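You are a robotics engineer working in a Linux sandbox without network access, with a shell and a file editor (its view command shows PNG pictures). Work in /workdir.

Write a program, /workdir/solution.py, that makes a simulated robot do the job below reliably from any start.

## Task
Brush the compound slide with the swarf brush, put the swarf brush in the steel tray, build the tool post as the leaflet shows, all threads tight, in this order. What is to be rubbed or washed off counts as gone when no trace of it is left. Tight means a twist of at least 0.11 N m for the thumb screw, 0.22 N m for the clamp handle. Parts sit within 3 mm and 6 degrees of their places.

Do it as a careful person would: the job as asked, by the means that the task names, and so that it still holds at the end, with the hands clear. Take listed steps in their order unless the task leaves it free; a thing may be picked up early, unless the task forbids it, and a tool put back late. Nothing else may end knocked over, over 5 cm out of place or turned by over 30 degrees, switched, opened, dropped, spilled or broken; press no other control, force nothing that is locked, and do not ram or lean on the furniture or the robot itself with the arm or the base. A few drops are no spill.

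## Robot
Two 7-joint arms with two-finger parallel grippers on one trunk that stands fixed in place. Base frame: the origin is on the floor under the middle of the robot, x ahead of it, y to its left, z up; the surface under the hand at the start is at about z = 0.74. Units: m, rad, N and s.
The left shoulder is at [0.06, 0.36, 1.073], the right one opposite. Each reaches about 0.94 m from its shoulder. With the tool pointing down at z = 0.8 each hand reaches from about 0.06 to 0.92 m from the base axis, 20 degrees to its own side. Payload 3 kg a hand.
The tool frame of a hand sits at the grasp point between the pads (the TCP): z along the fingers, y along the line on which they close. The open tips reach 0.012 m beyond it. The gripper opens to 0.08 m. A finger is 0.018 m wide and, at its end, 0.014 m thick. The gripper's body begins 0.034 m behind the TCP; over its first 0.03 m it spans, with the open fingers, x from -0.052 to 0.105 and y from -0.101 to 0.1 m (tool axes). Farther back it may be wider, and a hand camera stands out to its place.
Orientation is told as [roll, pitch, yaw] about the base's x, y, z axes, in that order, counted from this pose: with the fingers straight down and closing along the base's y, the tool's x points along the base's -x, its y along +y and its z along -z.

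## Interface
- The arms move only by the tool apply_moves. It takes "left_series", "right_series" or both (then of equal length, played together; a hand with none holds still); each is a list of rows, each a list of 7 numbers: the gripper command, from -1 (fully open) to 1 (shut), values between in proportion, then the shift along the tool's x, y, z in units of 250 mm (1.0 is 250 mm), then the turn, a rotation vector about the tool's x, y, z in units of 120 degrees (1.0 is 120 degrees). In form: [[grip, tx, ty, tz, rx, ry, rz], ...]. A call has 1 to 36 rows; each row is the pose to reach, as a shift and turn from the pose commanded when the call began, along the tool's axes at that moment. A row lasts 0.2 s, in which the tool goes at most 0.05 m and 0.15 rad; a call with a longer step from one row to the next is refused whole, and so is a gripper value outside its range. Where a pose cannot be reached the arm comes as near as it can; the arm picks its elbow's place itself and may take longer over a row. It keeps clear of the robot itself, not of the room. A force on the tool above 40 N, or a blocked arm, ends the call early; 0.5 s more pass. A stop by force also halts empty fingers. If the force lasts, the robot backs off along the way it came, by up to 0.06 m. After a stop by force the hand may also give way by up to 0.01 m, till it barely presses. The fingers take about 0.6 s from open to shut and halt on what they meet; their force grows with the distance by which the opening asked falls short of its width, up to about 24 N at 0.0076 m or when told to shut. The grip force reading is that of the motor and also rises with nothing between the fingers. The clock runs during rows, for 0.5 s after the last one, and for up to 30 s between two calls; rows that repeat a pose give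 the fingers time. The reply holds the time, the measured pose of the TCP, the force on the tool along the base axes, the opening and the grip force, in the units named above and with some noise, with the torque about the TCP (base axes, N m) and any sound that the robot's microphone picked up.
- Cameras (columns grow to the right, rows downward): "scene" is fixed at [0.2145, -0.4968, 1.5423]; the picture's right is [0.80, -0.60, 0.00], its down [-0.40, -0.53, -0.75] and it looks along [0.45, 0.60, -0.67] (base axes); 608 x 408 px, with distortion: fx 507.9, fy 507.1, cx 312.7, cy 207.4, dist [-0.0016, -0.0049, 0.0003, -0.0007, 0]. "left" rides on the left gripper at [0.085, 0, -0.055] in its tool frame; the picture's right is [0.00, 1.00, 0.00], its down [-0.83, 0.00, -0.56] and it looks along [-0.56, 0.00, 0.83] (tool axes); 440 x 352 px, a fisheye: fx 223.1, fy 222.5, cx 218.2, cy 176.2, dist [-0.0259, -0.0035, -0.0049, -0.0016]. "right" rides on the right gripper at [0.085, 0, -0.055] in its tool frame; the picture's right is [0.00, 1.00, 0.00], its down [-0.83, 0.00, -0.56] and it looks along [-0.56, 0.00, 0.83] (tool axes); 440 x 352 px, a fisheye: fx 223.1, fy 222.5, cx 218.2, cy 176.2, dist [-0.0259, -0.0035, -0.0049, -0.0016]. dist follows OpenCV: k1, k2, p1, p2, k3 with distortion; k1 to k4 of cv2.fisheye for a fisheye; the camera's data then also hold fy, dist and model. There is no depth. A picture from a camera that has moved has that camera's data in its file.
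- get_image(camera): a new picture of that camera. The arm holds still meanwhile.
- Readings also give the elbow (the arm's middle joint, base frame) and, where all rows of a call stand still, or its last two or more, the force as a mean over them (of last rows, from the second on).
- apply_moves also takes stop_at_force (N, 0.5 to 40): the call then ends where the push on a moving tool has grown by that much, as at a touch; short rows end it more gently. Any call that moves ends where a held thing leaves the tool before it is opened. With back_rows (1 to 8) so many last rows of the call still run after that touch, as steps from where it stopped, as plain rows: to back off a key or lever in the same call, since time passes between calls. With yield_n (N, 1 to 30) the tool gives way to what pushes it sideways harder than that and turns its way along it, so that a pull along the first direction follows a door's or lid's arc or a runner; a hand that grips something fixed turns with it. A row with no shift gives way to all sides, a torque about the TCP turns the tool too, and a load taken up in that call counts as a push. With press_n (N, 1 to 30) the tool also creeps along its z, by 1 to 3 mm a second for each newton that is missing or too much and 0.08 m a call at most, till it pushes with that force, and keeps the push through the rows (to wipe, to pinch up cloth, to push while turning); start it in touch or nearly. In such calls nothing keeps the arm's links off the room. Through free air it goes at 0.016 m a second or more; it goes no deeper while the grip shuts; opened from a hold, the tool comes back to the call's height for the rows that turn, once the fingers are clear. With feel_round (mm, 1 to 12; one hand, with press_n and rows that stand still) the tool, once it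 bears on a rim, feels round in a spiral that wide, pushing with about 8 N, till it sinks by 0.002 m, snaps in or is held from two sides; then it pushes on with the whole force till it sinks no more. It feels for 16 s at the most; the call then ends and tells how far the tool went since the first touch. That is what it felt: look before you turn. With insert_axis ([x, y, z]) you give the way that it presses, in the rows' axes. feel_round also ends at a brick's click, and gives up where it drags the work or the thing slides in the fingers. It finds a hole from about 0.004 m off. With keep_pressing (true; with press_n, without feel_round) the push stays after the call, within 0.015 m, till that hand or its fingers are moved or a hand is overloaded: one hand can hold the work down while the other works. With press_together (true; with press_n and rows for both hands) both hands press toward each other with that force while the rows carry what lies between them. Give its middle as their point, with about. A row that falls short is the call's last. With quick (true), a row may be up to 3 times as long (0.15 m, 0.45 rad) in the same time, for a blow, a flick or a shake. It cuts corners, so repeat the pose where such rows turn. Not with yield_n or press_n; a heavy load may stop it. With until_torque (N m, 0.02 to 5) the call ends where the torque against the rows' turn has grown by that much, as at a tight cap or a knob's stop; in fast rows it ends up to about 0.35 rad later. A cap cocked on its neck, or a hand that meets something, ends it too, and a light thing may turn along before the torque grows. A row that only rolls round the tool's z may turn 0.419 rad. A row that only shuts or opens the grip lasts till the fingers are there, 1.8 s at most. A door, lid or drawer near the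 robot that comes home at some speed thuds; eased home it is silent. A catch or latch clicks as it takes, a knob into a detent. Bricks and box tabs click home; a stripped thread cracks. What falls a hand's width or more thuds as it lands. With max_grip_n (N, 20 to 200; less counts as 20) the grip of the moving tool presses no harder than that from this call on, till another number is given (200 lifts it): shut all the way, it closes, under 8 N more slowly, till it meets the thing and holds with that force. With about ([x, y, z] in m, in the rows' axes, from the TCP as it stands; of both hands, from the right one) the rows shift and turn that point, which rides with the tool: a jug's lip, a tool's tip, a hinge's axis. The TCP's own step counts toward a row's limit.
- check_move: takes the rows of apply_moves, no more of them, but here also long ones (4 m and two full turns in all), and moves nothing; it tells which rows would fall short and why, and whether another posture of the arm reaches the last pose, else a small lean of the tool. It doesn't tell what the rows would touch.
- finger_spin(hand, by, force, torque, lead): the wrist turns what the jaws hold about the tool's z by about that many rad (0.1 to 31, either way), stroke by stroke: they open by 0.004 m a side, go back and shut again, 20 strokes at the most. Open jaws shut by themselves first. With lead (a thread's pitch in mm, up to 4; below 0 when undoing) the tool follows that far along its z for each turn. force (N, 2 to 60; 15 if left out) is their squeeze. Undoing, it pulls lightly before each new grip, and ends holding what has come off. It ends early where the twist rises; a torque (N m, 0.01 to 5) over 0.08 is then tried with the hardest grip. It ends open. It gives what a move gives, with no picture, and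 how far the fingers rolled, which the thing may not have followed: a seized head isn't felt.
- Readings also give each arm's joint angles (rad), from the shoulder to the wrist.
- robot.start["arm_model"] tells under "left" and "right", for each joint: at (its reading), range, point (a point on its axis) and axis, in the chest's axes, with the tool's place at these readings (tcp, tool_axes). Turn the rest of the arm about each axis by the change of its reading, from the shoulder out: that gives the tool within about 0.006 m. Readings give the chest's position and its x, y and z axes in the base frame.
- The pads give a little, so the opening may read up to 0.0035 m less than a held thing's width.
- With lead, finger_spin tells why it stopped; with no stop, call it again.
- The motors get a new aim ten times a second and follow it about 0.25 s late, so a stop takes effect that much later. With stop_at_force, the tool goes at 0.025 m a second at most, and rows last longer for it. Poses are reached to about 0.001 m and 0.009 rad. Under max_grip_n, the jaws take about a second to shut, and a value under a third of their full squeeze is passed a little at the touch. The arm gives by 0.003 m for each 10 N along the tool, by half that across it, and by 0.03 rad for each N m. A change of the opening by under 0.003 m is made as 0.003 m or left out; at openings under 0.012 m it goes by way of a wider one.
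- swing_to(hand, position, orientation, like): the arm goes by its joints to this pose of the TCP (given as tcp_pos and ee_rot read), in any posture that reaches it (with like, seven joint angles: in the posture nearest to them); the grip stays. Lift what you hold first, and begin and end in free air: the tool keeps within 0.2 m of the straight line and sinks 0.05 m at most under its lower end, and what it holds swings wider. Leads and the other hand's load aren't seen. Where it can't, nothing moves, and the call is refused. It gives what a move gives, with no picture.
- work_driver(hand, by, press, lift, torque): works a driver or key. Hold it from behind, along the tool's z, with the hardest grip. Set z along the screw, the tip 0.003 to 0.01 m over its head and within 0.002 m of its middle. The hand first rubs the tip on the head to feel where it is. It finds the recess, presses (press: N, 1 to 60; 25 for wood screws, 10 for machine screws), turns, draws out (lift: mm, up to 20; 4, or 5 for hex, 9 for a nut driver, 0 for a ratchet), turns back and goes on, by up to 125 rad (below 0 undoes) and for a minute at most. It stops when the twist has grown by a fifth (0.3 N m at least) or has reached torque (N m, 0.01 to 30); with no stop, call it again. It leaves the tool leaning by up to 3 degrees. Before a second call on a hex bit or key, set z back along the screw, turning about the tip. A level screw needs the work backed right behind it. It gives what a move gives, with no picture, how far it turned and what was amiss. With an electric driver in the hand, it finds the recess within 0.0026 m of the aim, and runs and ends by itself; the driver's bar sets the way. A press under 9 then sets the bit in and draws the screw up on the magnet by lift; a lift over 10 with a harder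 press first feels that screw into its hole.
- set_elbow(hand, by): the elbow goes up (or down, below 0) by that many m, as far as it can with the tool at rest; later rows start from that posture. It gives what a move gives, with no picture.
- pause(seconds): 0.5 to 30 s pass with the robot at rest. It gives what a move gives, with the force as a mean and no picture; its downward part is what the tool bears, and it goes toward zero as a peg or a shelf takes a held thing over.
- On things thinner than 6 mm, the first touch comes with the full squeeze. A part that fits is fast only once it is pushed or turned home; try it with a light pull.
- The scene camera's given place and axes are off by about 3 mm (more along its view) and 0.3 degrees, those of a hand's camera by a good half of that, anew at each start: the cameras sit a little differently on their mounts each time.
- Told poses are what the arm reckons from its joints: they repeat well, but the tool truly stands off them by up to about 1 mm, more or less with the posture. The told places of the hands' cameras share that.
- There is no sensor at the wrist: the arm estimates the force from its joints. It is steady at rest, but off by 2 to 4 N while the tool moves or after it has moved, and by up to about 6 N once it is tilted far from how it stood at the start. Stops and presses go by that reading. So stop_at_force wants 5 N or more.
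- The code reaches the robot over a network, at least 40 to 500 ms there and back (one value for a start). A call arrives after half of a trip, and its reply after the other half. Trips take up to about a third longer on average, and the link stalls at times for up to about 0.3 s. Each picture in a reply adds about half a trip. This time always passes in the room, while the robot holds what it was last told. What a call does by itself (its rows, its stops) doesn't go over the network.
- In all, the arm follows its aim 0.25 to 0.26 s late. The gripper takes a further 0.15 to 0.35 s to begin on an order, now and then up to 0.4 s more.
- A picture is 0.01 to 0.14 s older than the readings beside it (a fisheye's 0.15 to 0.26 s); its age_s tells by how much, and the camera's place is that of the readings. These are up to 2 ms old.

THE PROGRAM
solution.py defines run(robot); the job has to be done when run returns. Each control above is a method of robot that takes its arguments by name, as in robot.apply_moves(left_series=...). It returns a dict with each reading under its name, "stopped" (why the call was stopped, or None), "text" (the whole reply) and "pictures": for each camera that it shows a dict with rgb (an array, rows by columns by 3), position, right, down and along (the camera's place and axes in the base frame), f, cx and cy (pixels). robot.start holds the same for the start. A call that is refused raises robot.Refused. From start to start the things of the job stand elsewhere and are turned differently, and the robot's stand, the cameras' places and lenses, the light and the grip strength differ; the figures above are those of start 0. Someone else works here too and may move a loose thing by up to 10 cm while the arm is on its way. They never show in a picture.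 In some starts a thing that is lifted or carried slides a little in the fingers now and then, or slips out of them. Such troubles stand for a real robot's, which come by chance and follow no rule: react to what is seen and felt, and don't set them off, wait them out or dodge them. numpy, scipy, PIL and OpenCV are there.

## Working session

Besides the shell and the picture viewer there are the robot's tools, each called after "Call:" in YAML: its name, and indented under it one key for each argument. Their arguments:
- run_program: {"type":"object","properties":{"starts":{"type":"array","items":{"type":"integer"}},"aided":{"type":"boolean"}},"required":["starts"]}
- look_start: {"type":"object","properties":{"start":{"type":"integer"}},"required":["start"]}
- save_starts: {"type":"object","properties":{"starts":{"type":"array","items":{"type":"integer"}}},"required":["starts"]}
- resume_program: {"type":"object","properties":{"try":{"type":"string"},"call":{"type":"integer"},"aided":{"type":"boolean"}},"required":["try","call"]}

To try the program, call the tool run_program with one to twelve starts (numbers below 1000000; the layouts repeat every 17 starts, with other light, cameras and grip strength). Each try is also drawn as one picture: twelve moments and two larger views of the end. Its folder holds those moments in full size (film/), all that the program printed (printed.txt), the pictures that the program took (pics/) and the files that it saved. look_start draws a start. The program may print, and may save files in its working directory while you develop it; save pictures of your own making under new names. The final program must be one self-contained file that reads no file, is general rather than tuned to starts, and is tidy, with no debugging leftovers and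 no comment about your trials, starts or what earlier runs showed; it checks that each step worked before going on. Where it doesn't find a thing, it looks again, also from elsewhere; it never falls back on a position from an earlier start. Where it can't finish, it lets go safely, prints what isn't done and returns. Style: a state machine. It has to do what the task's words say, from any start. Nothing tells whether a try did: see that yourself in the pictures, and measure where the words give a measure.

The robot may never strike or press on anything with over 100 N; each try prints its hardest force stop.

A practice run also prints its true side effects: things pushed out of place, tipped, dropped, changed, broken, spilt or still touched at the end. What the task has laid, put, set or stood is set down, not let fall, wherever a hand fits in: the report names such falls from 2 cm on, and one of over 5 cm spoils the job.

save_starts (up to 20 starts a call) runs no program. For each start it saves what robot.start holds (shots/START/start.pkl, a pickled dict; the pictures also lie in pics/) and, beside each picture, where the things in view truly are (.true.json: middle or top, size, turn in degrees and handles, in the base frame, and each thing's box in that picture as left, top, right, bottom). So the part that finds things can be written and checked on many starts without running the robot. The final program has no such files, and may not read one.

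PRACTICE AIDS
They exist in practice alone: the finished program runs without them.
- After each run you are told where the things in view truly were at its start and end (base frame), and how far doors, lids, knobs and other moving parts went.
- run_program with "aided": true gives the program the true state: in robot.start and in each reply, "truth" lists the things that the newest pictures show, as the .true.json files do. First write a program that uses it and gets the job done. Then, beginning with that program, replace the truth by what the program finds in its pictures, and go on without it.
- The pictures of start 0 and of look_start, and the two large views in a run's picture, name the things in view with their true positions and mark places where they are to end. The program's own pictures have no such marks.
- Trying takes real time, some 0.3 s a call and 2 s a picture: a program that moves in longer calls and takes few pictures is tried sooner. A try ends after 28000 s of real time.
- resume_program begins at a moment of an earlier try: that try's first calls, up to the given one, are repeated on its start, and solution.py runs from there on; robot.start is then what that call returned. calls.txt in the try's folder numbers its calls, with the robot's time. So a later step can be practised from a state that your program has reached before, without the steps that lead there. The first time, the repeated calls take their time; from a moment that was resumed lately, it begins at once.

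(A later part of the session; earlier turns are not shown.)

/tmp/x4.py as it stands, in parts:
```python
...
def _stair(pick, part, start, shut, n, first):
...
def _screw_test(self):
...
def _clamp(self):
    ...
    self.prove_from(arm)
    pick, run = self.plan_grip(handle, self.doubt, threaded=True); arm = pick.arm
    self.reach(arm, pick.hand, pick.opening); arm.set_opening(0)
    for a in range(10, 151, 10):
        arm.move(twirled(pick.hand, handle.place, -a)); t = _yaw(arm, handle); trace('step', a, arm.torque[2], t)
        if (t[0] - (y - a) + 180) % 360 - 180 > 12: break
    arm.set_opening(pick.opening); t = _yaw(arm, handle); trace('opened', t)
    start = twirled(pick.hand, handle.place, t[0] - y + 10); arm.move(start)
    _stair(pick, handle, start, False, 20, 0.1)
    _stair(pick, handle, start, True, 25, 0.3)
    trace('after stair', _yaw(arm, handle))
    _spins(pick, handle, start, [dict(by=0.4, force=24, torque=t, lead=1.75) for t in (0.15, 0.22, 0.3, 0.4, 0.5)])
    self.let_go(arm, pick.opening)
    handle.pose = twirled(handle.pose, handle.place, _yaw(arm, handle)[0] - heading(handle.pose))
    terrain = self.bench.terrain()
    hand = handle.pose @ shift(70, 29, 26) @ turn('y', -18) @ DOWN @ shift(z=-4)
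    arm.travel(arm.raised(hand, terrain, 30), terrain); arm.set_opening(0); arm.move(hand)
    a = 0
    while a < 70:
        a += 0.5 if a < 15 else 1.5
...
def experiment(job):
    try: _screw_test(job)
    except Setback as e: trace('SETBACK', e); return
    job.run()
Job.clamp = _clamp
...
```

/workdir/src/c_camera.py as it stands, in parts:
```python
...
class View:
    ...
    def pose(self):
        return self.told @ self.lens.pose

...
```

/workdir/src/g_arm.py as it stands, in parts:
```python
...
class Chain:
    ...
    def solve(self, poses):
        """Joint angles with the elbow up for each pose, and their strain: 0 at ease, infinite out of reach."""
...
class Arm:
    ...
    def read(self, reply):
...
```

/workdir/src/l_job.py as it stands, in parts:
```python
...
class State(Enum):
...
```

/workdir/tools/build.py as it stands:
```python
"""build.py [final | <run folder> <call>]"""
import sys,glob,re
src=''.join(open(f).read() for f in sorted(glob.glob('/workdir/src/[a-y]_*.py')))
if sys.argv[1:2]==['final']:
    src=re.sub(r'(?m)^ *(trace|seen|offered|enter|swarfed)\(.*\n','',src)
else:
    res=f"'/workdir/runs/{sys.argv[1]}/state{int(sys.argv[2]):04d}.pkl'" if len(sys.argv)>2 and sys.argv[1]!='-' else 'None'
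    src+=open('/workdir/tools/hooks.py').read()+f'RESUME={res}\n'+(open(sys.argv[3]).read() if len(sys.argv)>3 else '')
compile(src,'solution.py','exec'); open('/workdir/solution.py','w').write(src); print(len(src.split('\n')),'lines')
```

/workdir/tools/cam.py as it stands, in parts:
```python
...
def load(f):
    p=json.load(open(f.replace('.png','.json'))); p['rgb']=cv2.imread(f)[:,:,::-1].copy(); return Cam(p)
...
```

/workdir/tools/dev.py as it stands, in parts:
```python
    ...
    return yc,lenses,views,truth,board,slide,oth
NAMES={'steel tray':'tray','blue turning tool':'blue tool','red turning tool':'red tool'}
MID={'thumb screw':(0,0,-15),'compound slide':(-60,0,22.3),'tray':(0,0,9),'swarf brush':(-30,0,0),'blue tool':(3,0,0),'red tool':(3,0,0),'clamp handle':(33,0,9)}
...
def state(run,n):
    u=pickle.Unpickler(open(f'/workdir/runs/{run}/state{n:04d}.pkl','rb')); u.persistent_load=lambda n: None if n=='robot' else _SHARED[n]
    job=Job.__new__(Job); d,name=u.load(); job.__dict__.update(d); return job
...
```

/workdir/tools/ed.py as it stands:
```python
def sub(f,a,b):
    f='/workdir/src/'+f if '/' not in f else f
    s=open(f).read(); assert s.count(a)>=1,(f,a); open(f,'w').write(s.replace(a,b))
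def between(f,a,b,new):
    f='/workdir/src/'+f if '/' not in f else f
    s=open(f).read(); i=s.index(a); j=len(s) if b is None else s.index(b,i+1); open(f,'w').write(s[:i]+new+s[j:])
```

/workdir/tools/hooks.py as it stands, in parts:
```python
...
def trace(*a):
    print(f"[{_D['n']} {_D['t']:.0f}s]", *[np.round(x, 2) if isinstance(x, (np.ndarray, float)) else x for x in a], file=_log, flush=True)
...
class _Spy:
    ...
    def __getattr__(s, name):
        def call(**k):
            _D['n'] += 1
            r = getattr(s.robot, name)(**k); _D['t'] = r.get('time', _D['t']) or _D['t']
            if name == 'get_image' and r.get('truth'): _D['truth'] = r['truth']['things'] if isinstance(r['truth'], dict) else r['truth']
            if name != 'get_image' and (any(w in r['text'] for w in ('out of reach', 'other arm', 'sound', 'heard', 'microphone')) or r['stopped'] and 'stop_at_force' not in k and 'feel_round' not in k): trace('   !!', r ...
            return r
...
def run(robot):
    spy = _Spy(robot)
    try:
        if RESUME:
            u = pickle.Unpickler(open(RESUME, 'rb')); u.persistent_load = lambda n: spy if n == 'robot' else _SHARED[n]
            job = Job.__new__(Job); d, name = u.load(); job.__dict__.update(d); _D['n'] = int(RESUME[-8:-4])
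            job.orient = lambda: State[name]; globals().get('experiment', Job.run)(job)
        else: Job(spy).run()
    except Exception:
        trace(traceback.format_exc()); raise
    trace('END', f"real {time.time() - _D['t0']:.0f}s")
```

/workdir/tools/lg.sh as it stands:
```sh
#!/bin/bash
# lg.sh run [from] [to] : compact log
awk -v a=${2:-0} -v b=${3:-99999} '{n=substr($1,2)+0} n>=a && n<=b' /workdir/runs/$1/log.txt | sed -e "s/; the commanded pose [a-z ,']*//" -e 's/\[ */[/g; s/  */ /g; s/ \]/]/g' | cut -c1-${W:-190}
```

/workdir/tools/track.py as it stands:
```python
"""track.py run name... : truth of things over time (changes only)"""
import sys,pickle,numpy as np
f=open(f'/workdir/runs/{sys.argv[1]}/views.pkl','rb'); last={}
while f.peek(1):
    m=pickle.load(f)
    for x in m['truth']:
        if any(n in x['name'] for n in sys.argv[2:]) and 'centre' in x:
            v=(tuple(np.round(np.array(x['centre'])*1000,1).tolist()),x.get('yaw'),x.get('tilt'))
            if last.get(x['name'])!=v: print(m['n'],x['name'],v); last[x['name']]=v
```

```bash
cd /workdir; W=420 tools/lg.sh 029_start5 | sed -e "s/('compound'[^)]*)//; s/'tool tur'/T/; s/'red turn'/R/; s/, '', /,/; s/[][()]//g; s/, /,/g" | grep -v '!!' | head -60
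```

```text
360 0s plan stroke left 2.01 tilt 0.01 run 90 opening 27.2 -0. 0. 3. 180.0
364 787s reached 0.22 1.09 -0.25
365 787s YAW0 164.0,0.748,0.157,0.825,,T,0.771,0.135,0.802,1.0,R,0.768,0.108,0.798,96.0
369 794s undone 60 -133.0,0.747,0.156,0.825,,T,0.771,0.134,0.802,3.0,R,0.768,0.108,0.798,97.0
371 796s step 10 -0.19 -142.0,0.747,0.156,0.825,,T,0.771,0.134,0.802,3.0,R,0.768,0.108,0.798,97.0
373 798s step 20 -0.24 -152.0,0.747,0.156,0.825,,T,0.771,0.134,0.802,3.0,R,0.768,0.108,0.798,97.0
375 799s step 30 -0.27 -162.0,0.747,0.156,0.825,,T,0.771,0.134,0.802,3.0,R,0.768,0.108,0.798,97.0
377 801s step 40 -0.04 -171.0,0.747,0.156,0.825,,T,0.771,0.134,0.802,3.0,R,0.768,0.108,0.798,97.0
379 803s step 50 -0.07 179.0,0.747,0.156,0.825,,T,0.771,0.134,0.802,2.0,R,0.768,0.108,0.798,97.0
381 804s step 60 -0.14 169.0,0.748,0.156,0.825,,T,0.771,0.134,0.802,2.0,R,0.768,0.108,0.798,97.0
383 807s opened 169.0,0.748,0.156,0.825,,T,0.771,0.134,0.802,2.0,R,0.768,0.108,0.798,97.0
387 814s step 70 -0.02 159.0,0.747,0.156,0.825,,T,0.771,0.134,0.802,2.0,R,0.768,0.108,0.798,97.0
389 815s step 80 -0.03 149.0,0.748,0.156,0.826,,T,0.771,0.134,0.802,1.0,R,0.768,0.108,0.798,96.0
391 817s step 90 -0.11 140.0,0.748,0.157,0.826,,T,0.77,0.134,0.802,-2.0,R,0.766,0.108,0.798,93.0
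393 819s step 100 -0.05 130.0,0.748,0.157,0.826,,T,0.77,0.134,0.803,-2.0,R,0.765,0.108,0.798,92.0
395 820s step 110 0.02 122.0,0.748,0.157,0.826,,T,0.77,0.134,0.803,-3.0,R,0.765,0.108,0.798,92.0
397 822s step 120 -0.05 122.0,0.748,0.157,0.826,,T,0.77,0.134,0.803,-3.0,R,0.765,0.108,0.798,92.0
399 825s opened 123.0,0.749,0.158,0.825,,T,0.77,0.134,0.802,-2.0,R,0.765,0.108,0.798,92.0
403 831s step 130 0.09 123.0,0.749,0.157,0.825,,T,0.771,0.133,0.802,-2.0,R,0.767,0.107,0.798,93.0
405 833s step 140 -0.09 123.0,0.749,0.156,0.825,,T,0.771,0.133,0.802,-2.0,R,0.767,0.107,0.798,93.0
407 834s step 150 0.13 123.0,0.749,0.156,0.825,,T,0.771,0.133,0.802,-2.0,R,0.767,0.107,0.798,93.0
409 836s step 160 -0.03 125.0,0.748,0.156,0.825,,T,0.77,0.133,0.802,0.0,R,0.767,0.106,0.798,94.0
411 838s step 170 -0.14 124.0,0.748,0.156,0.825,,T,0.77,0.133,0.802,-1.0,R,0.767,0.106,0.798,94.0
413 840s step 180 0.05 124.0,0.747,0.156,0.825,,T,0.77,0.133,0.802,-1.0,R,0.767,0.106,0.798,94.0
415 842s opened 125.0,0.747,0.156,0.825,,T,0.77,0.133,0.802,0.0,R,0.767,0.106,0.798,95.0
470 915s STAIR thumb screw open 0.08 0.1* 0.13* 0.16 0.13 0.1 0.07 0.055* 0.07 0.055* 0.07 0.055* 0.07 0.055* 0.07* 0.085* 0.1 0.085 0.07* 0.085* 0.1* 0.115 0.1 0.085 0.07 0.055*
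521 1002s STAIR thumb screw shut 0.2 0.24* 0.27 0.24 0.21* 0.24 0.21* 0.225 0.21* 0.225 0.21 0.195* 0.21 0.195 0.18 0.165* 0.18 0.165* 0.18* 0.195* 0.21 0.195 0.18* 0.195 0.18* 0.195*
522 1002s after stair 123.0,0.748,0.157,0.825,,T,0.77,0.134,0.802,-3.0,R,0.772,0.095,0.787,41.0
524 1006s grip thumb screw 17.1 -1. 2.3 -0.6
525 1007s stroke thumb screw 1 90 90.18 torque 0.12 -0.12 -0.17 force 1.9 0.1 -0.7 None
526 1007s fast 123.0,0.748,0.157,0.825,,T,0.77,0.134,0.802,-2.0,R,0.772,0.095,0.787,163.0
527 1010s grip thumb screw 17.1 -0.3 2.7 -2.1
528 1012s stroke thumb screw 1 90 90.18 torque -0.12 -0.14 -0.08 force 1.8 1.4 -3.1 None
529 1012s fast 123.0,0.748,0.157,0.825,,T,0.77,0.134,0.802,-2.0,R,0.772,0.095,0.787,163.0
530 1015s grip thumb screw 17.1 -0.4 2.6 -2.2
531 1017s stroke thumb screw 1 90 90.3 torque -0.1 -0.14 -0.03 force 1. 0.3 -1.5 None
532 1017s fast 122.0,0.748,0.157,0.825,,T,0.77,0.134,0.802,-3.0,R,0.772,0.094,0.787,130.0
536 1034s SPIN {'by': 0.4,'force': 24,'torque': 0.11,'lead': 1.25} fingers rolled: 0.035 | strokes: 2 | stopped: the twist at the wrist rose to the torque asked for rolled -2.97 open 28.3 124.0,0.748,0.157,0.825,,T,0.77,0.134,0.802,-1.0,R,0.772,0.094,0.787,40.0
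539 1049s SPIN {'by': 0.4,'force': 24,'torque': 0.15,'lead': 1.25} fingers rolled: 0.262 | strokes: 2 | stopped: the twist at the wrist rose to the torque asked for rolled -23.77 open 28.3 123.0,0.749,0.157,0.825,,T,0.77,0.134,0.802,-2.0,R,0.772,0.094,0.787,39.0
542 1058s SPIN {'by': 0.4,'force': 24,'torque': 0.2,'lead': 1.25} fingers rolled: 0.401 | strokes: 1 rolled -22.74 open 28.3 122.0,0.749,0.157,0.825,,T,0.77,0.134,0.802,-3.0,R,0.772,0.094,0.787,43.0
545 1066s SPIN {'by': 0.4,'force': 24,'torque': 0.26,'lead': 1.25} fingers rolled: 0.401 | strokes: 1 rolled -23.08 open 28.3 122.0,0.749,0.158,0.825,,T,0.77,0.134,0.802,-3.0,R,0.772,0.094,0.787,41.0
548 1074s SPIN {'by': 0.4,'force': 24,'torque': 0.35,'lead': 1.25} fingers rolled: 0.401 | strokes: 1 rolled -22.85 open 28.3 123.0,0.748,0.157,0.825,,T,0.77,0.134,0.802,-2.0,R,0.772,0.094,0.787,50.0
551 1089s SPIN {'by': -0.4,'force': 60,'lead': -1.25} fingers rolled: -0.401 | strokes: 2 rolled 21.95 open 28.0 143.0,0.747,0.155,0.825,,T,0.771,0.134,0.802,3.0,R,0.772,0.094,0.787,40.0
554 1097s SPIN {'by': -0.4,'force': 60,'lead': -1.25} fingers rolled: -0.401 | strokes: 1 rolled 23.1 open 28.0 165.0,0.747,0.156,0.825,,T,0.771,0.134,0.802,2.0,R,0.772,0.094,0.787,40.0
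557 1105s SPIN {'by': 0.4,'force': 4,'lead': 1.25} fingers rolled: 0.401 | strokes: 1 rolled -22.97 open 28.3 142.0,0.748,0.156,0.825,,T,0.771,0.134,0.802,1.0,R,0.772,0.094,0.787,40.0
560 1113s SPIN {'by': 0.4,'force': 4,'lead': 1.25} fingers rolled: 0.401 | strokes: 1 rolled -22.85 open 28.3 125.0,0.748,0.157,0.825,,T,0.77,0.134,0.802,-2.0,R,0.772,0.094,0.787,50.0
563 1121s SPIN {'by': 0.4,'force': 4,'lead': 1.25} fingers rolled: 0.401 | strokes: 1 rolled -22.74 open 28.3 123.0,0.748,0.157,0.825,,T,0.77,0.133,0.802,-2.0,R,0.772,0.094,0.787,40.0
566 1129s SPIN {'by': 0.4,'force': 8,'lead': 1.25} fingers rolled: 0.401 | strokes: 1 rolled -23.08 open 28.3 123.0,0.748,0.157,0.825,,T,0.77,0.133,0.802,-2.0,R,0.772,0.094,0.787,45.0
569 1137s SPIN {'by': 0.4,'force': 8,'lead': 1.25} fingers rolled: 0.401 | strokes: 1 rolled -22.68 open 28.3 123.0,0.748,0.157,0.825,,T,0.77,0.133,0.802,-2.0,R,0.772,0.094,0.787,42.0
572 1145s SPIN {'by': 0.4,'force': 15,'lead': 1.25} fingers rolled: 0.401 | strokes: 1 rolled -23.25 open 28.3 123.0,0.748,0.157,0.825,,T,0.77,0.133,0.802,-2.0,R,0.772,0.094,0.787,43.0
575 1153s SPIN {'by': 0.4,'force': 15,'lead': 1.25} fingers rolled: 0.401 | strokes: 1 rolled -22.45 open 28.3 123.0,0.748,0.157,0.825,,T,0.77,0.134,0.802,-2.0,R,0.772,0.094,0.787,48.0
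578 1161s SPIN {'by': 0.4,'force': 24,'lead': 1.25} fingers rolled: 0.401 | strokes: 1 rolled -22.91 open 28.3 122.0,0.748,0.157,0.825,,T,0.77,0.134,0.802,-3.0,R,0.772,0.094,0.787,44.0
581 1176s SPIN {'by': 0.4,'force': 24,'lead': 1.25} fingers rolled: 0.401 | strokes: 2 rolled -22.16 open 28.3 123.0,0.748,0.157,0.825,,T,0.77,0.134,0.802,-2.0,R,0.772,0.094,0.787,44.0
583 1179s ==== ORIENT thrust washer real 1999s
583 1179s Traceback most recent call last:
 File "solution.py",line 2326,in run
 job.orient = lambda: Statename; globals.get'experiment',Job.runjob
 ~~~~~~~~~~~~~~~~~~~~~~~~~~~~~~~~~~~~^^^^^
 File "solution.py",line 2425,in experiment
 job.run
```

```bash
cd /workdir; for r in 027_start0 027_start5; do echo $r; W=90 tools/lg.sh $r | grep "==== SCREW\|==== FIT [tr]\|SETB" | tail -12 | cut -c1-60 | tr '\n' ';'; echo; python3 tools/track.py $r 'red turning tool' 'blue turning tool' 'tool turret' | sed 's/turning tool//; s/\.0//g; s/[()]//g' | tail -42 | tr '\n' ';'; echo; done; ls -la runs/029_start5 | head; awk 'NR%40==0' runs/029_start5/calls.txt | tail -8
```

```text
027_start0
[582 1303s] SETBACK the thumb screw is no longer where it wa;[614 1369s] ==== FIT thumb screw real 1999s;[636 1420s] ==== SCREW_DOWN thumb screw real 2058s;[743 1619s] ==== FIT thumb screw real 2517s;[772 1686s] ==== SCREW_DOWN thumb screw real 2600s;[882 1950s] ==== FIT thrust washer real 3097s;[970 2136s] SETBACK the right arm was held up: it fell short;[1057 2347s] SETBACK the clamp handle is not between the fin;[1104 2455s] SETBACK the clamp handle is not between the fin;[1151 2562s] SETBACK the clamp handle is not between the fin;[1198 2671s] SETBACK the left arm was held up: it fell short;[1200 2674s] SETBACK the left arm was held up: stopped in ro;
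4 tool turret 853, 290, 776, -174, 0;4 blue  783, 347, 768, -90, 0;4 red  782, -85, 768, 90, 0;186 tool turret 770, 134, 886, 180, 0;190 tool turret 770, 134, 802, 180, 0;210 red  767, 93, 843, 90, 0;218 red  768, 112, 798, 90, 0;234 blue  773, 175, 843, -90, 0;242 blue  774, 157, 798, -90, 0;260 tool turret 770, 135, 802, 180, 0;260 blue  773, 157, 798, -90, 0;387 tool turret 770, 134, 802, 177, 0;387 blue  774, 157, 798, -93, 0;387 red  765, 111, 798, 90, 0;426 tool turret 770, 134, 802, 178, 0;426 blue  774, 157, 798, -92, 0;554 tool turret 771, 135, 802, 173, 0;554 blue  777, 158, 798, -97, 0;554 red  764, 113, 798, 85, 0;632 tool turret 771, 135, 802, 174, 0;632 red  764, 113, 798, 86, 0;743 tool turret 771, 135, 802, 173, 0;743 red  764, 113, 798, 85, 0;871 tool turret 771, 135, 802, 174, 0;871 blue  776, 157, 798, -96, 0;871 red  764, 112, 798, 86, 0;882 tool turret 770, 136, 802, -179, 0;882 blue  773, 158, 798, -89, 0;882 red  766, 112, 798, 93, 0;929 tool turret 769, 135, 802, -180, 0;929 blue  773, 158, 798, -90, 0;929 red  765, 112, 798, 92, 0;974 tool turret 770, 136, 802, -180, 0;974 blue  773, 159, 798, -90, 0;974 red  766, 112, 798, 92, 0;1037 blue  773, 158, 798, -90, 0;
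027_start5
[416 882s] ==== SCREW_DOWN thumb screw real 1136s;[524 1146s] ==== FIT thumb screw real 1704s;[546 1187s] ==== SCREW_DOWN thumb screw real 1755s;[653 1375s] ==== FIT thumb screw real 2161s;[677 1430s] ==== SCREW_DOWN thumb screw real 2218s;[812 1731s] ==== FIT thrust washer real 2877s;[897 1905s] SETBACK the right arm was held up: it fell short;[972 2081s] SETBACK the clamp handle is not between the fing;[1019 2184s] SETBACK the clamp handle is not between the fin;[1066 2286s] SETBACK the clamp handle is not between the fin;[1113 2388s] SETBACK the clamp handle is not between the fin;[1160 2489s] SETBACK the clamp handle is not between the fin;
4 tool turret 851, 245, 776, -26, 0;4 blue  783, 347, 768, -90, 0;4 red  782, -85, 768, 90, 0;173 tool turret 771, 135, 886, 0, 0;177 tool turret 769, 135, 802, 0, 0;181 tool turret 770, 135, 802, 0, 0;197 red  766, 94, 843, 90, 0;205 red  766, 112, 798, 90, 0;221 blue  772, 175, 844, -90, 0;229 blue  773, 157, 798, -90, 0;266 blue  772, 157, 798, -90, 0;270 blue  773, 157, 798, -90, 0;393 tool turret 769, 134, 802, -2, 0;393 blue  773, 156, 798, -92, 0;393 red  765, 111, 798, 89, 0;412 tool turret 770, 134, 802, -2, 0;412 blue  773, 156, 798, -91, 0;412 red  766, 110, 798, 90, 0;524 tool turret 771, 136, 802, -7, 0;524 blue  776, 157, 798, -96, 0;524 red  765, 112, 798, 85, 0;542 tool turret 771, 136, 802, -6, 0;542 red  765, 112, 798, 86, 0;653 tool turret 771, 136, 802, -7, 0;653 blue  776, 157, 798, -97, 0;653 red  765, 113, 798, 85, 0;673 blue  776, 157, 798, -96, 0;801 blue  777, 157, 798, -97, 0;812 tool turret 771, 136, 802, 1, 0;812 blue  773, 158, 798, -89, 0;812 red  768, 112, 798, 93, 0;901 tool turret 770, 136, 802, 1, 0;901 red  767, 112, 798, 93, 0;
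total 18788
drwxr-xr-x  4 agent agent    4096 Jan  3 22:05 .
drwxr-xr-x 53 agent agent    4096 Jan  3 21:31 ..
-rw-r--r--  1 agent agent   13660 Jan  1  1970 calls.txt
drwxr-xr-x  2 agent agent    4096 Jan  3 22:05 film
-rw-r--r--  1 agent agent 1691927 Jan  1  1970 film.png
-rw-r--r--  1 agent agent   17470 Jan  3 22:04 log.txt
drwxr-xr-x  2 agent agent    4096 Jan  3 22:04 pics
-rw-r--r--  1 agent agent     902 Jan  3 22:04 printed.txt
-rw-r--r--  1 agent agent  123200 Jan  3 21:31 solution.py
280 626.6 s apply_moves
320 703.3 s apply_moves
360 779.7 s apply_moves
400 829.6 s apply_moves
440 878.0 s apply_moves
480 932.8 s apply_moves
520 1001.5 s apply_moves
560 1114.9 s apply_moves
```

```bash
cd /workdir; python3 - <<'E'
exec(open('tools/ed.py').read())
s=open('tools/hooks.py').read()
s=s.replace("job.orient = lambda: State[name];","Job.orient = lambda self: State[name];")
s=s.replace("""            _D['n'] += 1
            r = getattr(s.robot, name)(**k);""","""            r = getattr(s.robot, name)(**k); _D['n'] += 1;""")
open('tools/hooks.py','w').write(s)
s=open('/tmp/x4.py').read()
s=s.replace("""    try: _screw_test(job)
    except Setback as e: trace('SETBACK', e); return
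""","")
s=s.replace("_stair(pick, handle, start, False, 20, 0.1)\n    _stair(pick, handle, start, True, 25, 0.3)","_stair(pick, handle, start, True, 14, 0.28)").replace("(0.15, 0.22, 0.3, 0.4, 0.5)","(0.22, 0.3)")
open('/tmp/x4.py','w').write(s)
E
grep -n "_D\['n'\] += 1" tools/hooks.py; python3 tools/build.py 028_start5 360 /tmp/x4.py
```

```text
45:            r = getattr(s.robot, name)(**k); _D['n'] += 1; _D['t'] = r.get('time', _D['t']) or _D['t']
2424 lines
```

Call:
resume_program:
  try: "028_start5"
  call: 359
  aided: true

```text
start 5: the program ran to its end; ended at 1907 s after 814 calls; force stops 0; side effects: none; picture: runs/030_start5/film.png
truly, at the start (base frame, m): swarf brush middle [0.66, 0.3, 0.768], turned -90.0 degrees; compound slide middle [0.77, 0.074, 0.803], turned -90.0 degrees; post tray top [0.745, 0.437, 0.759], turned -90.0 degrees; centre sleeve middle [0.874, 0.077, 0.776], turned -131.0 degrees; tool turret middle [0.851, 0.245, 0.776], turned -26.0 degrees; blue turning tool middle [0.783, 0.347, 0.768], turned -90.0 degrees; red turning tool middle [0.782, -0.085, 0.768], turned 90.0 degrees; thrust washer middle [0.66, -0.143, 0.764], turned -90.0 degrees; spacing collar middle [0.708, 0.011, 0.762], turned 6.0 degrees; thumb screw middle [0.597, 0.018, 0.755], turned 175.0 degrees; thumb screw middle [0.589, -0.182, 0.747], turned -146.0 degrees; thumb screw middle [0.717, -0.114, 0.762], turned -142.0 degrees; thumb screw middle [0.857, -0.303, 0.747], turned 58.0 degrees; clamp handle middle [0.8, -0.16, 0.781], turned 0.0 degrees; green brush bristles middle [0.66, 0.199, 0.769], turned to 0.6 degrees (shut 0.0, open 50.0)
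truly, at the end (base frame, m): swarf brush middle [0.659, 0.298, 0.768], turned -90.0 degrees; compound slide middle [0.768, 0.072, 0.806], turned -91.0 degrees; post tray top [0.744, 0.435, 0.759], turned -90.0 degrees; tool turret middle [0.769, 0.132, 0.805], turned 0.0 degrees; blue turning tool middle [0.782, 0.344, 0.768], turned -90.0 degrees; red turning tool middle [0.726, 0.106, 0.795], turned 94.0 degrees; thrust washer middle [0.766, 0.133, 0.828], turned -105.0 degrees; spacing collar middle [0.766, 0.133, 0.837], turned -143.0 degrees; thumb screw middle [0.658, 0.134, 0.776], turned -165.0 degrees; thumb screw middle [0.745, 0.155, 0.826], turned 162.0 degrees; thumb screw middle [0.715, -0.116, 0.762], turned -143.0 degrees; thumb screw middle [0.857, -0.303, 0.747], turned 58.0 degrees; clamp handle middle [0.781, 0.105, 0.872], turned -56.0 degrees; tool post board middle [0.744, 0.113, 0.755], turned -90.0 degrees; green brush bristles middle [0.659, 0.197, 0.769], turned to 0.6 degrees (shut 0.0, open 50.0); leaflet middle [1.043, 0.16, 0.873], turned -96.0 degrees
truly, parts that move: green brush bristles turns from 0 (shut) to 50 (open) degrees: 0.6 at the start, 0.6 to 0.6 on the way, 0.6 at the end
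fit: the left arm was held up: it fell short
clamp: the left arm was held up: it fell short
clamp: the left arm was held up: it fell short
Not done: tighten a clamp handle
```

```bash
cd /workdir; W=420 tools/lg.sh 030_start5 | grep -v "confirm\|truth\|hold \|pick \|found" | sed -e "s/('red turn'[^)]*)//; s/'tool tur'/T/; s/'compound'/S/; s/, '', /,/; s/[][()]//g; s/, /,/g; s/0\.\([0-9][0-9][0-9]\)/\1/g; s/\.0,/,/g" | cut -c1-170 > /tmp/o.txt; wc -l /tmp/o.txt; grep -n "====\|SETB\|!!\|cranked" /tmp/o.txt | cut -c1-170
```

```text
322 /tmp/o.txt
1:360 0s ==== ORIENT thrust washer real 0s
2:360 0s ==== FIT thrust washer real 0s
3:370 794s SETBACK the left arm was held up: it fell short
4:370 794s ==== RECOVER thrust washer real 16s
5:372 798s ==== SURVEY thrust washer real 19s
6:402 856s ==== FIT thrust washer real 73s
12:426 914s ==== FIT spacing collar real 164s
18:448 958s ==== FIT clamp handle real 220s
25:472 1018s ==== CLAMP clamp handle real 303s
26:483 1075s cranked True None -0.4 -3.7 -2.6 163,739,145,869,S,0.77,074,803,-90,T,771,135,802,1,
46:528 1129s !! stopped in row 2 left hand: the torque grew by the amount asked2 left hand: the torque grew by the amount asked; the commanded pose is now the measured on
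47:530 1132s !! stopped in row 2 left hand: the torque grew by the amount asked2 left hand: the torque grew by the amount asked; the commanded pose is now the measured on
48:532 1135s !! stopped in row 3 left hand: the torque grew by the amount asked3 left hand: the torque grew by the amount asked; the commanded pose is now the measured on
49:536 1142s !! stopped in row 3 left hand: the torque grew by the amount asked3 left hand: the torque grew by the amount asked; the commanded pose is now the measured on
50:538 1145s !! stopped in row 2 left hand: the torque grew by the amount asked2 left hand: the torque grew by the amount asked; the commanded pose is now the measured on
51:540 1148s !! stopped in row 3 left hand: the torque grew by the amount asked3 left hand: the torque grew by the amount asked; the commanded pose is now the measured on
52:544 1155s !! stopped in row 2 left hand: the torque grew by the amount asked2 left hand: the torque grew by the amount asked; the commanded pose is now the measured on
53:546 1158s !! stopped in row 3 left hand: the torque grew by the amount asked3 left hand: the torque grew by the amount asked; the commanded pose is now the measured on
54:548 1161s !! stopped in row 3 left hand: the torque grew by the amount asked3 left hand: the torque grew by the amount asked; the commanded pose is now the measured on
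55:552 1168s !! stopped in row 3 left hand: the torque grew by the amount asked3 left hand: the torque grew by the amount asked; the commanded pose is now the measured on
56:554 1171s !! stopped in row 3 left hand: the torque grew by the amount asked3 left hand: the torque grew by the amount asked; the commanded pose is now the measured on
59:558 1186s !! the twist at the wrist rose to the torque asked for fingers rolled: 017 | strokes: 2 | stopped: the twist at the wrist rose to the torque asked for
61:561 1201s !! the twist at the wrist rose to the torque asked for fingers rolled: 017 | strokes: 2 | stopped: the twist at the wrist rose to the torque asked for
130:704 1303s SETBACK the left arm was held up: it fell short
131:704 1303s ==== RECOVER clamp handle real 1020s
132:706 1306s ==== SURVEY clamp handle real 1028s
134:736 1365s ==== CLAMP clamp handle real 1078s
135:743 1386s cranked True None -1.7 2. -1.2 -27,799,118,868,S,769,073,803,-90,T,0.77,133,802,1,
142:762 1418s !! stopped in row 3 left hand: the torque grew by the amount asked3 left hand: the torque grew by the amount asked; the commanded pose is now the measured o
143:764 1422s !! stopped in row 3 left hand: the torque grew by the amount asked3 left hand: the torque grew by the amount asked; the commanded pose is now the measured o
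144:766 1426s !! stopped in row 3 left hand: the torque grew by the amount asked3 left hand: the torque grew by the amount asked; the commanded pose is now the measured o
145:768 1429s !! stopped in row 3 left hand: the torque grew by the amount asked3 left hand: the torque grew by the amount asked; the commanded pose is now the measured o
146:770 1432s !! stopped in row 3 left hand: the torque grew by the amount asked3 left hand: the torque grew by the amount asked; the commanded pose is now the measured o
147:772 1435s !! stopped in row 3 left hand: the torque grew by the amount asked3 left hand: the torque grew by the amount asked; the commanded pose is now the measured o
148:776 1442s !! stopped in row 3 left hand: the torque grew by the amount asked3 left hand: the torque grew by the amount asked; the commanded pose is now the measured o
149:782 1452s !! stopped in row 3 left hand: the torque grew by the amount asked3 left hand: the torque grew by the amount asked; the commanded pose is now the measured o
150:788 1463s !! stopped in row 3 left hand: the torque grew by the amount asked3 left hand: the torque grew by the amount asked; the commanded pose is now the measured o
153:792 1480s !! the twist at the wrist rose to the torque asked for fingers rolled: 175 | strokes: 2 | stopped: the twist at the wrist rose to the torque asked for
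155:795 1495s !! the twist at the wrist rose to the torque asked for fingers rolled: 017 | strokes: 2 | stopped: the twist at the wrist rose to the torque asked for
224:937 1593s SETBACK the left arm was held up: it fell short
225:937 1593s ==== RECOVER clamp handle real 1598s
226:939 1597s ==== SURVEY clamp handle real 1610s
228:969 1656s ==== CLAMP clamp handle real 1662s
229:976 1677s cranked True None -2.4 1.3 -2.2 -51,0.79,107,868,S,0.77,072,803,-90,T,0.77,132,802,0,
236:995 1709s !! stopped in row 2 left hand: the torque grew by the amount asked2 left hand: the torque grew by the amount asked; the commanded pose is now the measured o
237:997 1712s !! stopped in row 3 left hand: the torque grew by the amount asked3 left hand: the torque grew by the amount asked; the commanded pose is now the measured o
238:999 1716s !! stopped in row 3 left hand: the torque grew by the amount asked3 left hand: the torque grew by the amount asked; the commanded pose is now the measured o
239:1001 1720s !! stopped in row 3 left hand: the torque grew by the amount asked3 left hand: the torque grew by the amount asked; the commanded pose is now the measured 
240:1003 1723s !! stopped in row 3 left hand: the torque grew by the amount asked3 left hand: the torque grew by the amount asked; the commanded pose is now the measured 
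241:1005 1726s !! stopped in row 3 left hand: the torque grew by the amount asked3 left hand: the torque grew by the amount asked; the commanded pose is now the measured 
242:1007 1730s !! stopped in row 3 left hand: the torque grew by the amount asked3 left hand: the torque grew by the amount asked; the commanded pose is now the measured 
243:1013 1740s !! stopped in row 3 left hand: the torque grew by the amount asked3 left hand: the torque grew by the amount asked; the commanded pose is now the measured 
244:1015 1743s !! stopped in row 3 left hand: the torque grew by the amount asked3 left hand: the torque grew by the amount asked; the commanded pose is now the measured 
245:1019 1750s !! stopped in row 3 left hand: the torque grew by the amount asked3 left hand: the torque grew by the amount asked; the commanded pose is now the measured 
246:1021 1753s !! stopped in row 3 left hand: the torque grew by the amount asked3 left hand: the torque grew by the amount asked; the commanded pose is now the measured 
249:1025 1769s !! the twist at the wrist rose to the torque asked for fingers rolled: 017 | strokes: 2 | stopped: the twist at the wrist rose to the torque asked for
251:1028 1785s !! the twist at the wrist rose to the torque asked for fingers rolled: 017 | strokes: 2 | stopped: the twist at the wrist rose to the torque asked for
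```

```bash
cd /workdir; sed -n '30,45p;57,58p;63,129p' /tmp/o.txt | sed 's/,S,/ S/; s/^[0-9]* [0-9]*s //' | cut -c1-110 | awk 'NR<19 || NR%2==0'; grep STAIR /tmp/o.txt | cut -c1-60;  W=200 tools/lg.sh 030_start5 360 370 | tail -5; grep -n "fell short" -B3 runs/030_start5/log.txt | tail -9 | cut -c1-200
```

```text
step 10 -0.13 152,741,151,868 S0.77,075,803,-90,T,771,135,802,1,
step 20 -0.11 142,744,155,868 S0.77,075,803,-90,T,771,135,802,1,
step 30 -0.06 132,748,0.16,868 S0.77,075,803,-90,T,771,135,802,1,
step 40 0.08 122,753,163,868 S0.77,075,803,-90,T,771,135,802,1,
step 50 -0.13 112,758,166,868 S0.77,075,803,-90,T,771,135,802,1,
step 60 -0.09 102,763,167,868 S0.77,075,803,-90,T,771,135,802,1,
step 70 -0.01 92,769,168,868 S0.77,075,803,-90,T,771,135,802,1,
step 80 0.01 82,774,168,868 S0.77,075,804,-90,T,0.77,135,802,1,
step 90 -0.08 72,0.78,166,868 S0.77,075,804,-90,T,0.77,135,802,1,
step 100 -0.09 62,785,164,868 S769,075,804,-90,T,0.77,135,802,1,
step 110 0.02 53,789,161,868 S769,075,804,-90,T,0.77,135,802,1,
step 120 -0.12 43,793,158,868 S769,075,804,-90,T,0.77,135,802,1,
step 130 -0.04 33,797,153,868 S769,075,804,-90,T,0.77,135,802,1,
step 140 -0.04 31,798,152,868 S769,075,803,-90,T,0.77,135,802,1,
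step 150 0.13 24,0.8,149,868 S769,075,803,-90,T,0.77,135,802,1,
opened 24,0.8,148,868 S769,075,803,-90,T,0.77,135,802,1,
STAIR clamp handle shut 0.4 0.28* 0.31* 0.34* 0.37 0.34* 0.37* 385* 0.4 385* 0.4* 415* 0.43 415* 0.43*
after stair 19,801,146,868 S769,075,803,-90,T,0.77,135,802,1,
push 1.0 -0.89 F -0.19 give 0.11 19,801,146,868 S769,075,803,-90,T,0.77,135,802,1, 
push 2.0 -1.87 F -0.21 give -0.05 19,801,146,868 S769,075,803,-90,T,0.77,135,802,1, 
push 3.0 -2.9 F 0.76 give 0.29 19,801,146,868 S769,075,803,-90,T,0.77,135,802,1, 
push 4.0 -3.93 F 0.43 give 0.49 19,801,146,868 S769,075,803,-90,T,0.77,135,802,1, 
push 5.0 -4.91 F 0.66 give 0.13 19,801,146,868 S769,075,803,-90,T,0.77,135,802,1, 
push 6.0 -5.96 F 3.25 give 0.35 19,801,146,868 S769,075,803,-90,T,0.77,135,802,1, 
push 7.0 -6.95 F 2.43 give 1.35 19,801,146,868 S769,075,803,-90,T,0.77,135,802,1, 
push 8.0 -7.91 F 4.45 give 1.32 18,801,145,868 S769,075,803,-90,T,0.77,135,802,1, 
push 9.0 -8.79 F 4.14 give 1.29 17,801,145,868 S769,075,803,-90,T,0.77,135,802,1, 
push 10.0 -9.88 F 4.26 give 1.55 16,801,144,868 S769,075,803,-90,T,0.77,135,802,1, 
push 11.0 -10.7 F 5.03 give 1.79 15,802,144,868 S769,075,803,-90,T,0.77,135,802,1, 
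push 12.0 -11.78 F 4.46 give 1.88 15,802,143,868 S769,074,803,-90,T,0.77,135,802,1, 
push 13.0 -12.81 F 4.72 give 2.18 14,802,143,868 S0.77,074,803,-90,T,0.77,135,802,1, 
push 14.0 -13.85 F 4.0 give 2.6 13,802,142,868 S0.77,074,803,-90,T,0.77,135,802,1, 
push 15.0 -14.73 F 4.81 give 2.66 12,802,142,868 S0.77,074,803,-90,T,0.77,135,802,1, 
push 18.0 -17.87 F 8.69 give 4.33 11,803,141,868 S0.77,074,803,-90,T,771,134,802,1, 
push 21.0 -20.94 F 9.9 give 5.38 9,803,0.14,868 S0.77,074,803,-90,T,771,134,802,1, 
push 24.0 -23.46 F 11.42 give 6.26 7,803,138,868 S0.77,074,803,-90,T,771,134,802,1, 
push 27.0 -26.9 F 11.8 give 6.47 4,803,137,868 S0.77,074,803,-90,T,771,134,802,1, 
push 30.0 -29.55 F 12.84 give 7.57 2,803,136,868 S0.77,074,803,-90,T,771,134,802,1, 
push 33.0 -32.57 F 14.51 give 8.64 0,803,134,868 S0.77,074,803,-90,T,771,134,802,1, 
push 36.0 -35.54 F 14.85 give 9.2 -2,803,133,868 S0.77,074,803,-90,T,771,134,802,1, 
push 39.0 -38.61 F 15.51 give 10.19 -4,803,132,868 S0.77,074,803,-90,T,771,134,802,1, 
push 42.0 -41.51 F 15.92 give 10.83 -7,803,0.13,868 S0.77,074,803,-90,T,771,134,802,1, 
push 45.0 -44.5 F 17.86 give 11.82 -9,803,129,868 S0.77,074,803,-90,T,771,134,802,1, 
push 48.0 -47.57 F 18.14 give 12.35 -11,803,128,868 S0.77,074,803,-90,T,771,134,802,1, 
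push 51.0 -50.55 F 20.32 give 12.89 -13,802,126,868 S0.77,073,804,-90,T,771,133,802,1, 
push 54.0 -53.22 F 22.22 give 13.41 -15,802,125,868 S0.77,073,804,-90,T,771,133,802,1, 
push 57.0 -56.19 F 20.86 give 12.7 -18,801,123,868 S0.77,073,804,-90,T,771,133,802,1, 
push 60.0 -59.07 F 19.99 give 13.54 -20,801,122,868 S769,073,804,-90,T,0.77,133,802,1, 
push 63.0 -62.12 F 21.88 give 13.66 -22,0.8,121,869 S769,073,804,-90,T,0.77,133,803,1, 
push 66.0 -65.15 F 22.23 give 13.97 -24,799,119,869 S769,073,804,-90,T,0.77,133,803,1, 
push 69.0 -68.32 F 24.33 give 14.7 -26,797,117,871 S768,072,805,-90,T,769,132,805,1, 
555 1172s STAIR clamp handle shut 0.4 0.28* 0.31* 0.34* 0.37
789 1464s STAIR clamp handle shut 0.43 0.28* 0.31* 0.34* 0.3
1022 1755s STAIR clamp handle shut 0.45 0.28* 0.31* 0.34* 0.
[367 789s] confirm thrust washer 0.72 0.67 [-0.52 0.04 0. -0. -0. -0.01]
[367 789s] truth thrust washer err [-1.1 0.1 -0.4] tilt 0/0 yaw -144/-90.0 z 0.764 
[367 789s] pick thrust washer left cost 2.73 at pick 0.19 flaw 2.23 arrival 0.3 tilt 0.0 grasp [-0. 0. 9.] [0. 0. -1.] 26.0 39.1
[370 794s] SETBACK the left arm was held up: it fell short
[370 794s] ==== RECOVER thrust washer real 16s
188-[699 1298s] push 67.5 -66.6 F 23.41 give 14.88 (-25.0, [0.797, 0.118, 0.871], '', [('compound', [0.768, 0.072, 0.805], -90.0), ('tool tur', [0.769, 0.132, 0.805], 1.0), ('red turn', [0.766, 0.106,
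189-[701 1300s] push 69.0 -68.32 F 24.33 give 14.7 (-26.0, [0.797, 0.117, 0.871], '', [('compound', [0.768, 0.072, 0.805], -90.0), ('tool tur', [0.769, 0.132, 0.805], 1.0), ('red turn', [0.766, 0.106,
190-[703 1301s] push 70.5 -69.77 F 24.65 give 14.79 (-27.0, [0.795, 0.116, 0.871], '', [('compound', [0.768, 0.072, 0.805], -90.0), ('tool tur', [0.769, 0.132, 0.805], 1.0), ('red turn', [0.766, 0.106
191:[704 1303s] SETBACK the left arm was held up: it fell short
--
303-[932 1589s] push 67.5 -67.59 F 10.67 give 4.55 (-52.0, [0.758, 0.107, 0.878], '', [('compound', [0.755, 0.072, 0.811], -90.0), ('tool tur', [0.756, 0.132, 0.809], 0.0), ('red turn', [0.753, 0.106,
304-[934 1590s] push 69.0 -69.11 F 10.47 give 4.34 (-52.0, [0.756, 0.107, 0.878], '', [('compound', [0.755, 0.072, 0.811], -90.0), ('tool tur', [0.756, 0.132, 0.81], 0.0), ('red turn', [0.753, 0.106, 
305-[936 1591s] push 70.5 -70.59 F 9.89 give 3.7 (-53.0, [0.754, 0.107, 0.879], '', [('compound', [0.754, 0.072, 0.811], -90.0), ('tool tur', [0.755, 0.132, 0.81], 0.0), ('red turn', [0.752, 0.106, 0.
306:[937 1593s] SETBACK the left arm was held up: it fell short
```

```bash
cd /workdir; W=330 tools/lg.sh 028_start12 | grep "SETB\|!!\|====" | sed -n '8,40p'; for r in 027_start0 027_start5 027_start1 027_start3 028_start0 028_start10; do echo $r; W=260 tools/lg.sh $r | grep -B1 "fell short" | head -6; done
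```

```text
[147 385s] ==== FIT thumb screw real 437s
[170 437s] ==== SCREW_DOWN thumb screw real 494s
[176 452s] !! stopped in row 5 (right hand): the torque grew by the amount asked5 (right hand): the torque grew by the amount asked; the commanded pose is now the measured one
[182 467s] !! stopped in row 3 (right hand): the torque grew by the amount asked3 (right hand): the torque grew by the amount asked; the commanded pose is now the measured one
[184 470s] !! stopped in row 2 (right hand): the torque grew by the amount asked2 (right hand): the torque grew by the amount asked; the commanded pose is now the measured one
[188 480s] !! stopped in row 4 (right hand): the torque grew by the amount asked4 (right hand): the torque grew by the amount asked; the commanded pose is now the measured one
[192 490s] !! stopped in row 4 (right hand): the torque grew by the amount asked4 (right hand): the torque grew by the amount asked; the commanded pose is now the measured one
[194 495s] !! stopped in row 5 (right hand): the torque grew by the amount asked5 (right hand): the torque grew by the amount asked; the commanded pose is now the measured one
[204 522s] !! stopped in row 3 (right hand): the torque grew by the amount asked3 (right hand): the torque grew by the amount asked; the commanded pose is now the measured one
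[206 526s] !! stopped in row 5 (right hand): the torque grew by the amount asked5 (right hand): the torque grew by the amount asked; the commanded pose is now the measured one
[208 531s] !! stopped in row 5 (right hand): the torque grew by the amount asked5 (right hand): the torque grew by the amount asked; the commanded pose is now the measured one
[212 543s] !! stopped in row 5 (right hand): the torque grew by the amount asked5 (right hand): the torque grew by the amount asked; the commanded pose is now the measured one
[216 553s] !! stopped in row 2 (right hand): the torque grew by the amount asked2 (right hand): the torque grew by the amount asked; the commanded pose is now the measured one
[218 556s] !! stopped in row 4 (right hand): the torque grew by the amount asked4 (right hand): the torque grew by the amount asked; the commanded pose is now the measured one
[222 566s] !! stopped in row 2 (right hand): the torque grew by the amount asked2 (right hand): the torque grew by the amount asked; the commanded pose is now the measured one
[224 569s] !! stopped in row 3 (right hand): the torque grew by the amount asked3 (right hand): the torque grew by the amount asked; the commanded pose is now the measured one
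[226 574s] !! stopped in row 2 (right hand): the torque grew by the amount asked2 (right hand): the torque grew by the amount asked; the commanded pose is now the measured one
[229 579s] !! stopped in row 2 (right hand): the torque grew by the amount asked2 (right hand): the torque grew by the amount asked; the commanded pose is now the measured one
[232 584s] !! stopped in row 2 (right hand): the torque grew by the amount asked2 (right hand): the torque grew by the amount asked; the commanded pose is now the measured one
[235 590s] !! stopped in row 2 (right hand): the torque grew by the amount asked2 (right hand): the torque grew by the amount asked; the commanded pose is now the measured one
[240 597s] ==== FIT thrust washer real 819s
[265 656s] ==== FIT spacing collar real 906s
[274 682s] SETBACK no way is found to bring the spacing collar to its place
[274 682s] ==== RECOVER spacing collar real 926s
[276 687s] ==== SURVEY spacing collar real 928s
[307 759s] ==== FIT spacing collar real 981s
[317 792s] SETBACK no way is found to bring the spacing collar to its place
[317 792s] ==== RECOVER spacing collar real 1006s
[319 797s] ==== SURVEY spacing collar real 1009s
[350 868s] ==== FIT spacing collar real 1060s
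[360 907s] SETBACK no way is found to bring the spacing collar to its place
[360 907s] ==== RECOVER spacing collar real 1087s
[362 912s] ==== SURVEY spacing collar real 1090s
027_start0
[969 2134s] peck [-1.36 -0.82 5.2] [-0.2 0.3 -1.4] False
[970 2136s] SETBACK the right arm was held up: it fell short
--
[1197 2669s] grip clamp handle 27.1 for 27.0 [-0.8 -1.3 1.3]
[1198 2671s] SETBACK the left arm was held up: it fell short
027_start5
[896 1904s] peck [1.79 -0.08 3.5] [3.1 -2.5 -0.1] False
[897 1905s] SETBACK the right arm was held up: it fell short
027_start1
027_start3
028_start0
028_start10
```

```bash
cd /workdir; W=420 tools/lg.sh 028_start12 362 | grep "SETB\|!!\|====" | head -8; cat > /tmp/q.py <<'E'
exec(open('/workdir/tools/dev.py').read())
import pickle
f=open('/workdir/runs/028_start12/views.pkl','rb')
try:
    while 1:
        d=pickle.load(f)
        if 345<d['n']<375: h=d['hand']; print(d['n'],d['side'],h[:3,3].round(),'z',h[:3,2].round(2),'x',h[:3,0].round(2))
except EOFError: pass
for n in (265,307,350,362,366,368):
    try: j=state('028_start12',n); j=j[0] if isinstance(j,tuple) else j
    except Exception as e: print(n,'-'); continue
    for a in j.arms: print(n,a.side,a.pose[:3,3].round(),a.joints.round(2),a.chain.solve(a.pose[None])[0].round(2))
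print(a.chain.low,a.chain.high)
E
export OMP_NUM_THREADS=1 OPENBLAS_NUM_THREADS=1; python3 /tmp/q.py; ls runs/028_start12/*.pkl | tail -12 | xargs -n1 basename | tr '\n' ' '; grep -n "^def " tools/dev.py
```

```text
[362 912s] ==== SURVEY spacing collar real 1090s
[374 947s] !! None left hand out of reach, approached as far as the arm can: row 10 (row 10: joint 3, 6 at its end (1 is at the shoulder); short by 0.006 m and 0.052 rad)
[374 947s] SETBACK the left arm was held up: it fell short
[374 947s] ==== RECOVER spacing collar real 1111s
[376 950s] !! None left hand out of reach, approached as far as the arm can: row 3 (row 3: joint 3, 6 at its end (1 is at the shoulder); short by 0.003 m and 0.017 rad)
[376 950s] ==== SURVEY spacing collar real 1113s
[378 953s] !! None left hand out of reach, approached as far as the arm can: row 3 (row 3: joint 3, 6 at its end (1 is at the shoulder); short by 0.017 m and 0.122 rad)
[379 953s] SETBACK a move was refused: row 1 steps farther than a row can; nothing moved
346 right [ 762. -160.  885.] z [ 0.25  0.   -0.97] x [ 0.97 -0.01  0.25]
348 right [ 761. -290.  885.] z [ 0.26  0.   -0.97] x [ 0.97 -0.    0.26]
350 right [ 761. -420.  886.] z [ 0.25  0.   -0.97] x [0.97 0.   0.25]
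356 left [569. -91. 836.] z [ 0.85  0.16 -0.5 ] x [0.49 0.1  0.87]
358 left [ 598. -249.  836.] z [ 0.85  0.16 -0.5 ] x [0.49 0.09 0.86]
360 left [ 560. -174.  795.] z [ 0.85  0.17 -0.5 ] x [0.49 0.09 0.87]
366 left [660. 275. 890.] z [-0. -0. -1.] x [-1.  0.  0.]
368 left [661. 145. 890.] z [-0. -0. -1.] x [-1. -0.  0.]
370 left [660.  15. 890.] z [-0.  0. -1.] x [-1.  0.  0.]
373 left [762.  15. 884.] z [ 0.26  0.   -0.97] x [ 0.97 -0.01  0.26]
265 left [ 470.  500. 1060.] [-0.2  -0.34 -0.12  2.46 -0.05  1.02 -0.29] [[-0.33 -0.33  0.    2.46 -0.    1.01 -0.33]]
265 right [761.  36. 875.] [ 0.71  1.02 -0.29  1.06  0.1   0.94  0.79] [[ 0.54  1.    0.    1.06 -0.19  0.94  0.91]]
307 left [ 470.  499. 1060.] [-0.94 -0.4   0.57  2.45  0.25  1.04 -0.52] [[-0.33 -0.33  0.    2.46 -0.    1.02 -0.33]]
307 right [ 761. -330.  885.] [-0.2   0.6   0.26  1.81 -0.3   0.5  -2.9 ] [[ 0.04  0.59 -0.    1.81 -0.02  0.48 -3.08]]
350 left [ 469.  500. 1060.] [-2.34  0.67  2.13  2.42 -0.61  1.19  0.15] [[-0.33 -0.33  0.    2.46 -0.    1.02 -0.33]]
350 right [ 761. -420.  886.] [-0.63  0.7   0.59  1.77 -0.6   0.58 -2.87] [[-0.09  0.59  0.    1.8   0.05  0.5  -3.27]]
362 left [ 537. -179.  810.] [-1.61 -1.    2.47  1.65 -0.96  0.59 -0.94] [[ 1.01  0.86 -0.    1.61 -1.49  0.95 -0.8 ]]
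362 right [ 470. -500. 1060.] [-0.65 -0.35  0.3   2.46  0.12  1.02 -0.43] [[-0.33 -0.33  0.    2.46  0.    1.01 -0.33]]
366 -
368 -
[-2.86 -1.73 -2.86  0.1  -2.86 -0.58 -3.65] [2.86 1.73 2.86 3.04 2.86 3.12 2.08]
state0317.pkl state0319.pkl state0350.pkl state0360.pkl state0362.pkl state0374.pkl state0376.pkl state0379.pkl state0381.pkl state0384.pkl state0386.pkl views.pkl 4:def grid(ims,n):
9:def save(im,name='a'): cv2.imwrite(f'/workdir/view/{name}.png',np.ascontiguousarray(np.clip(im,0,255).astype(np.uint8)[:,:,::-1]))
11:def mkview(p,lens,opening=80):
13:def loadpic(f):
15:def survey(L):
23:def overlay(v,things,scene=None,centre=None,half=40,scale=4,edges=False):
37:def shapefit(build,p,cases,reach=3,sigma=1.5,pose_slack=None):
57:def show(p): print({k:round(float(v),1) for k,v in p.items()})
58:def staged(L):
68:def compare(t,truth):
76:def overview(L):
85:def loaded(L):
89:def near(views,c,n): 
92:def label(im,t):
94:def trace(*a): 
99:def bench_of(L):
102:def offered(*a): pass
103:def seen(*a): pass
104:def swarfed(*a): pass
105:def notes(t): return t
108:def state(run,n):
111:def pics(run,job,a,b):
```

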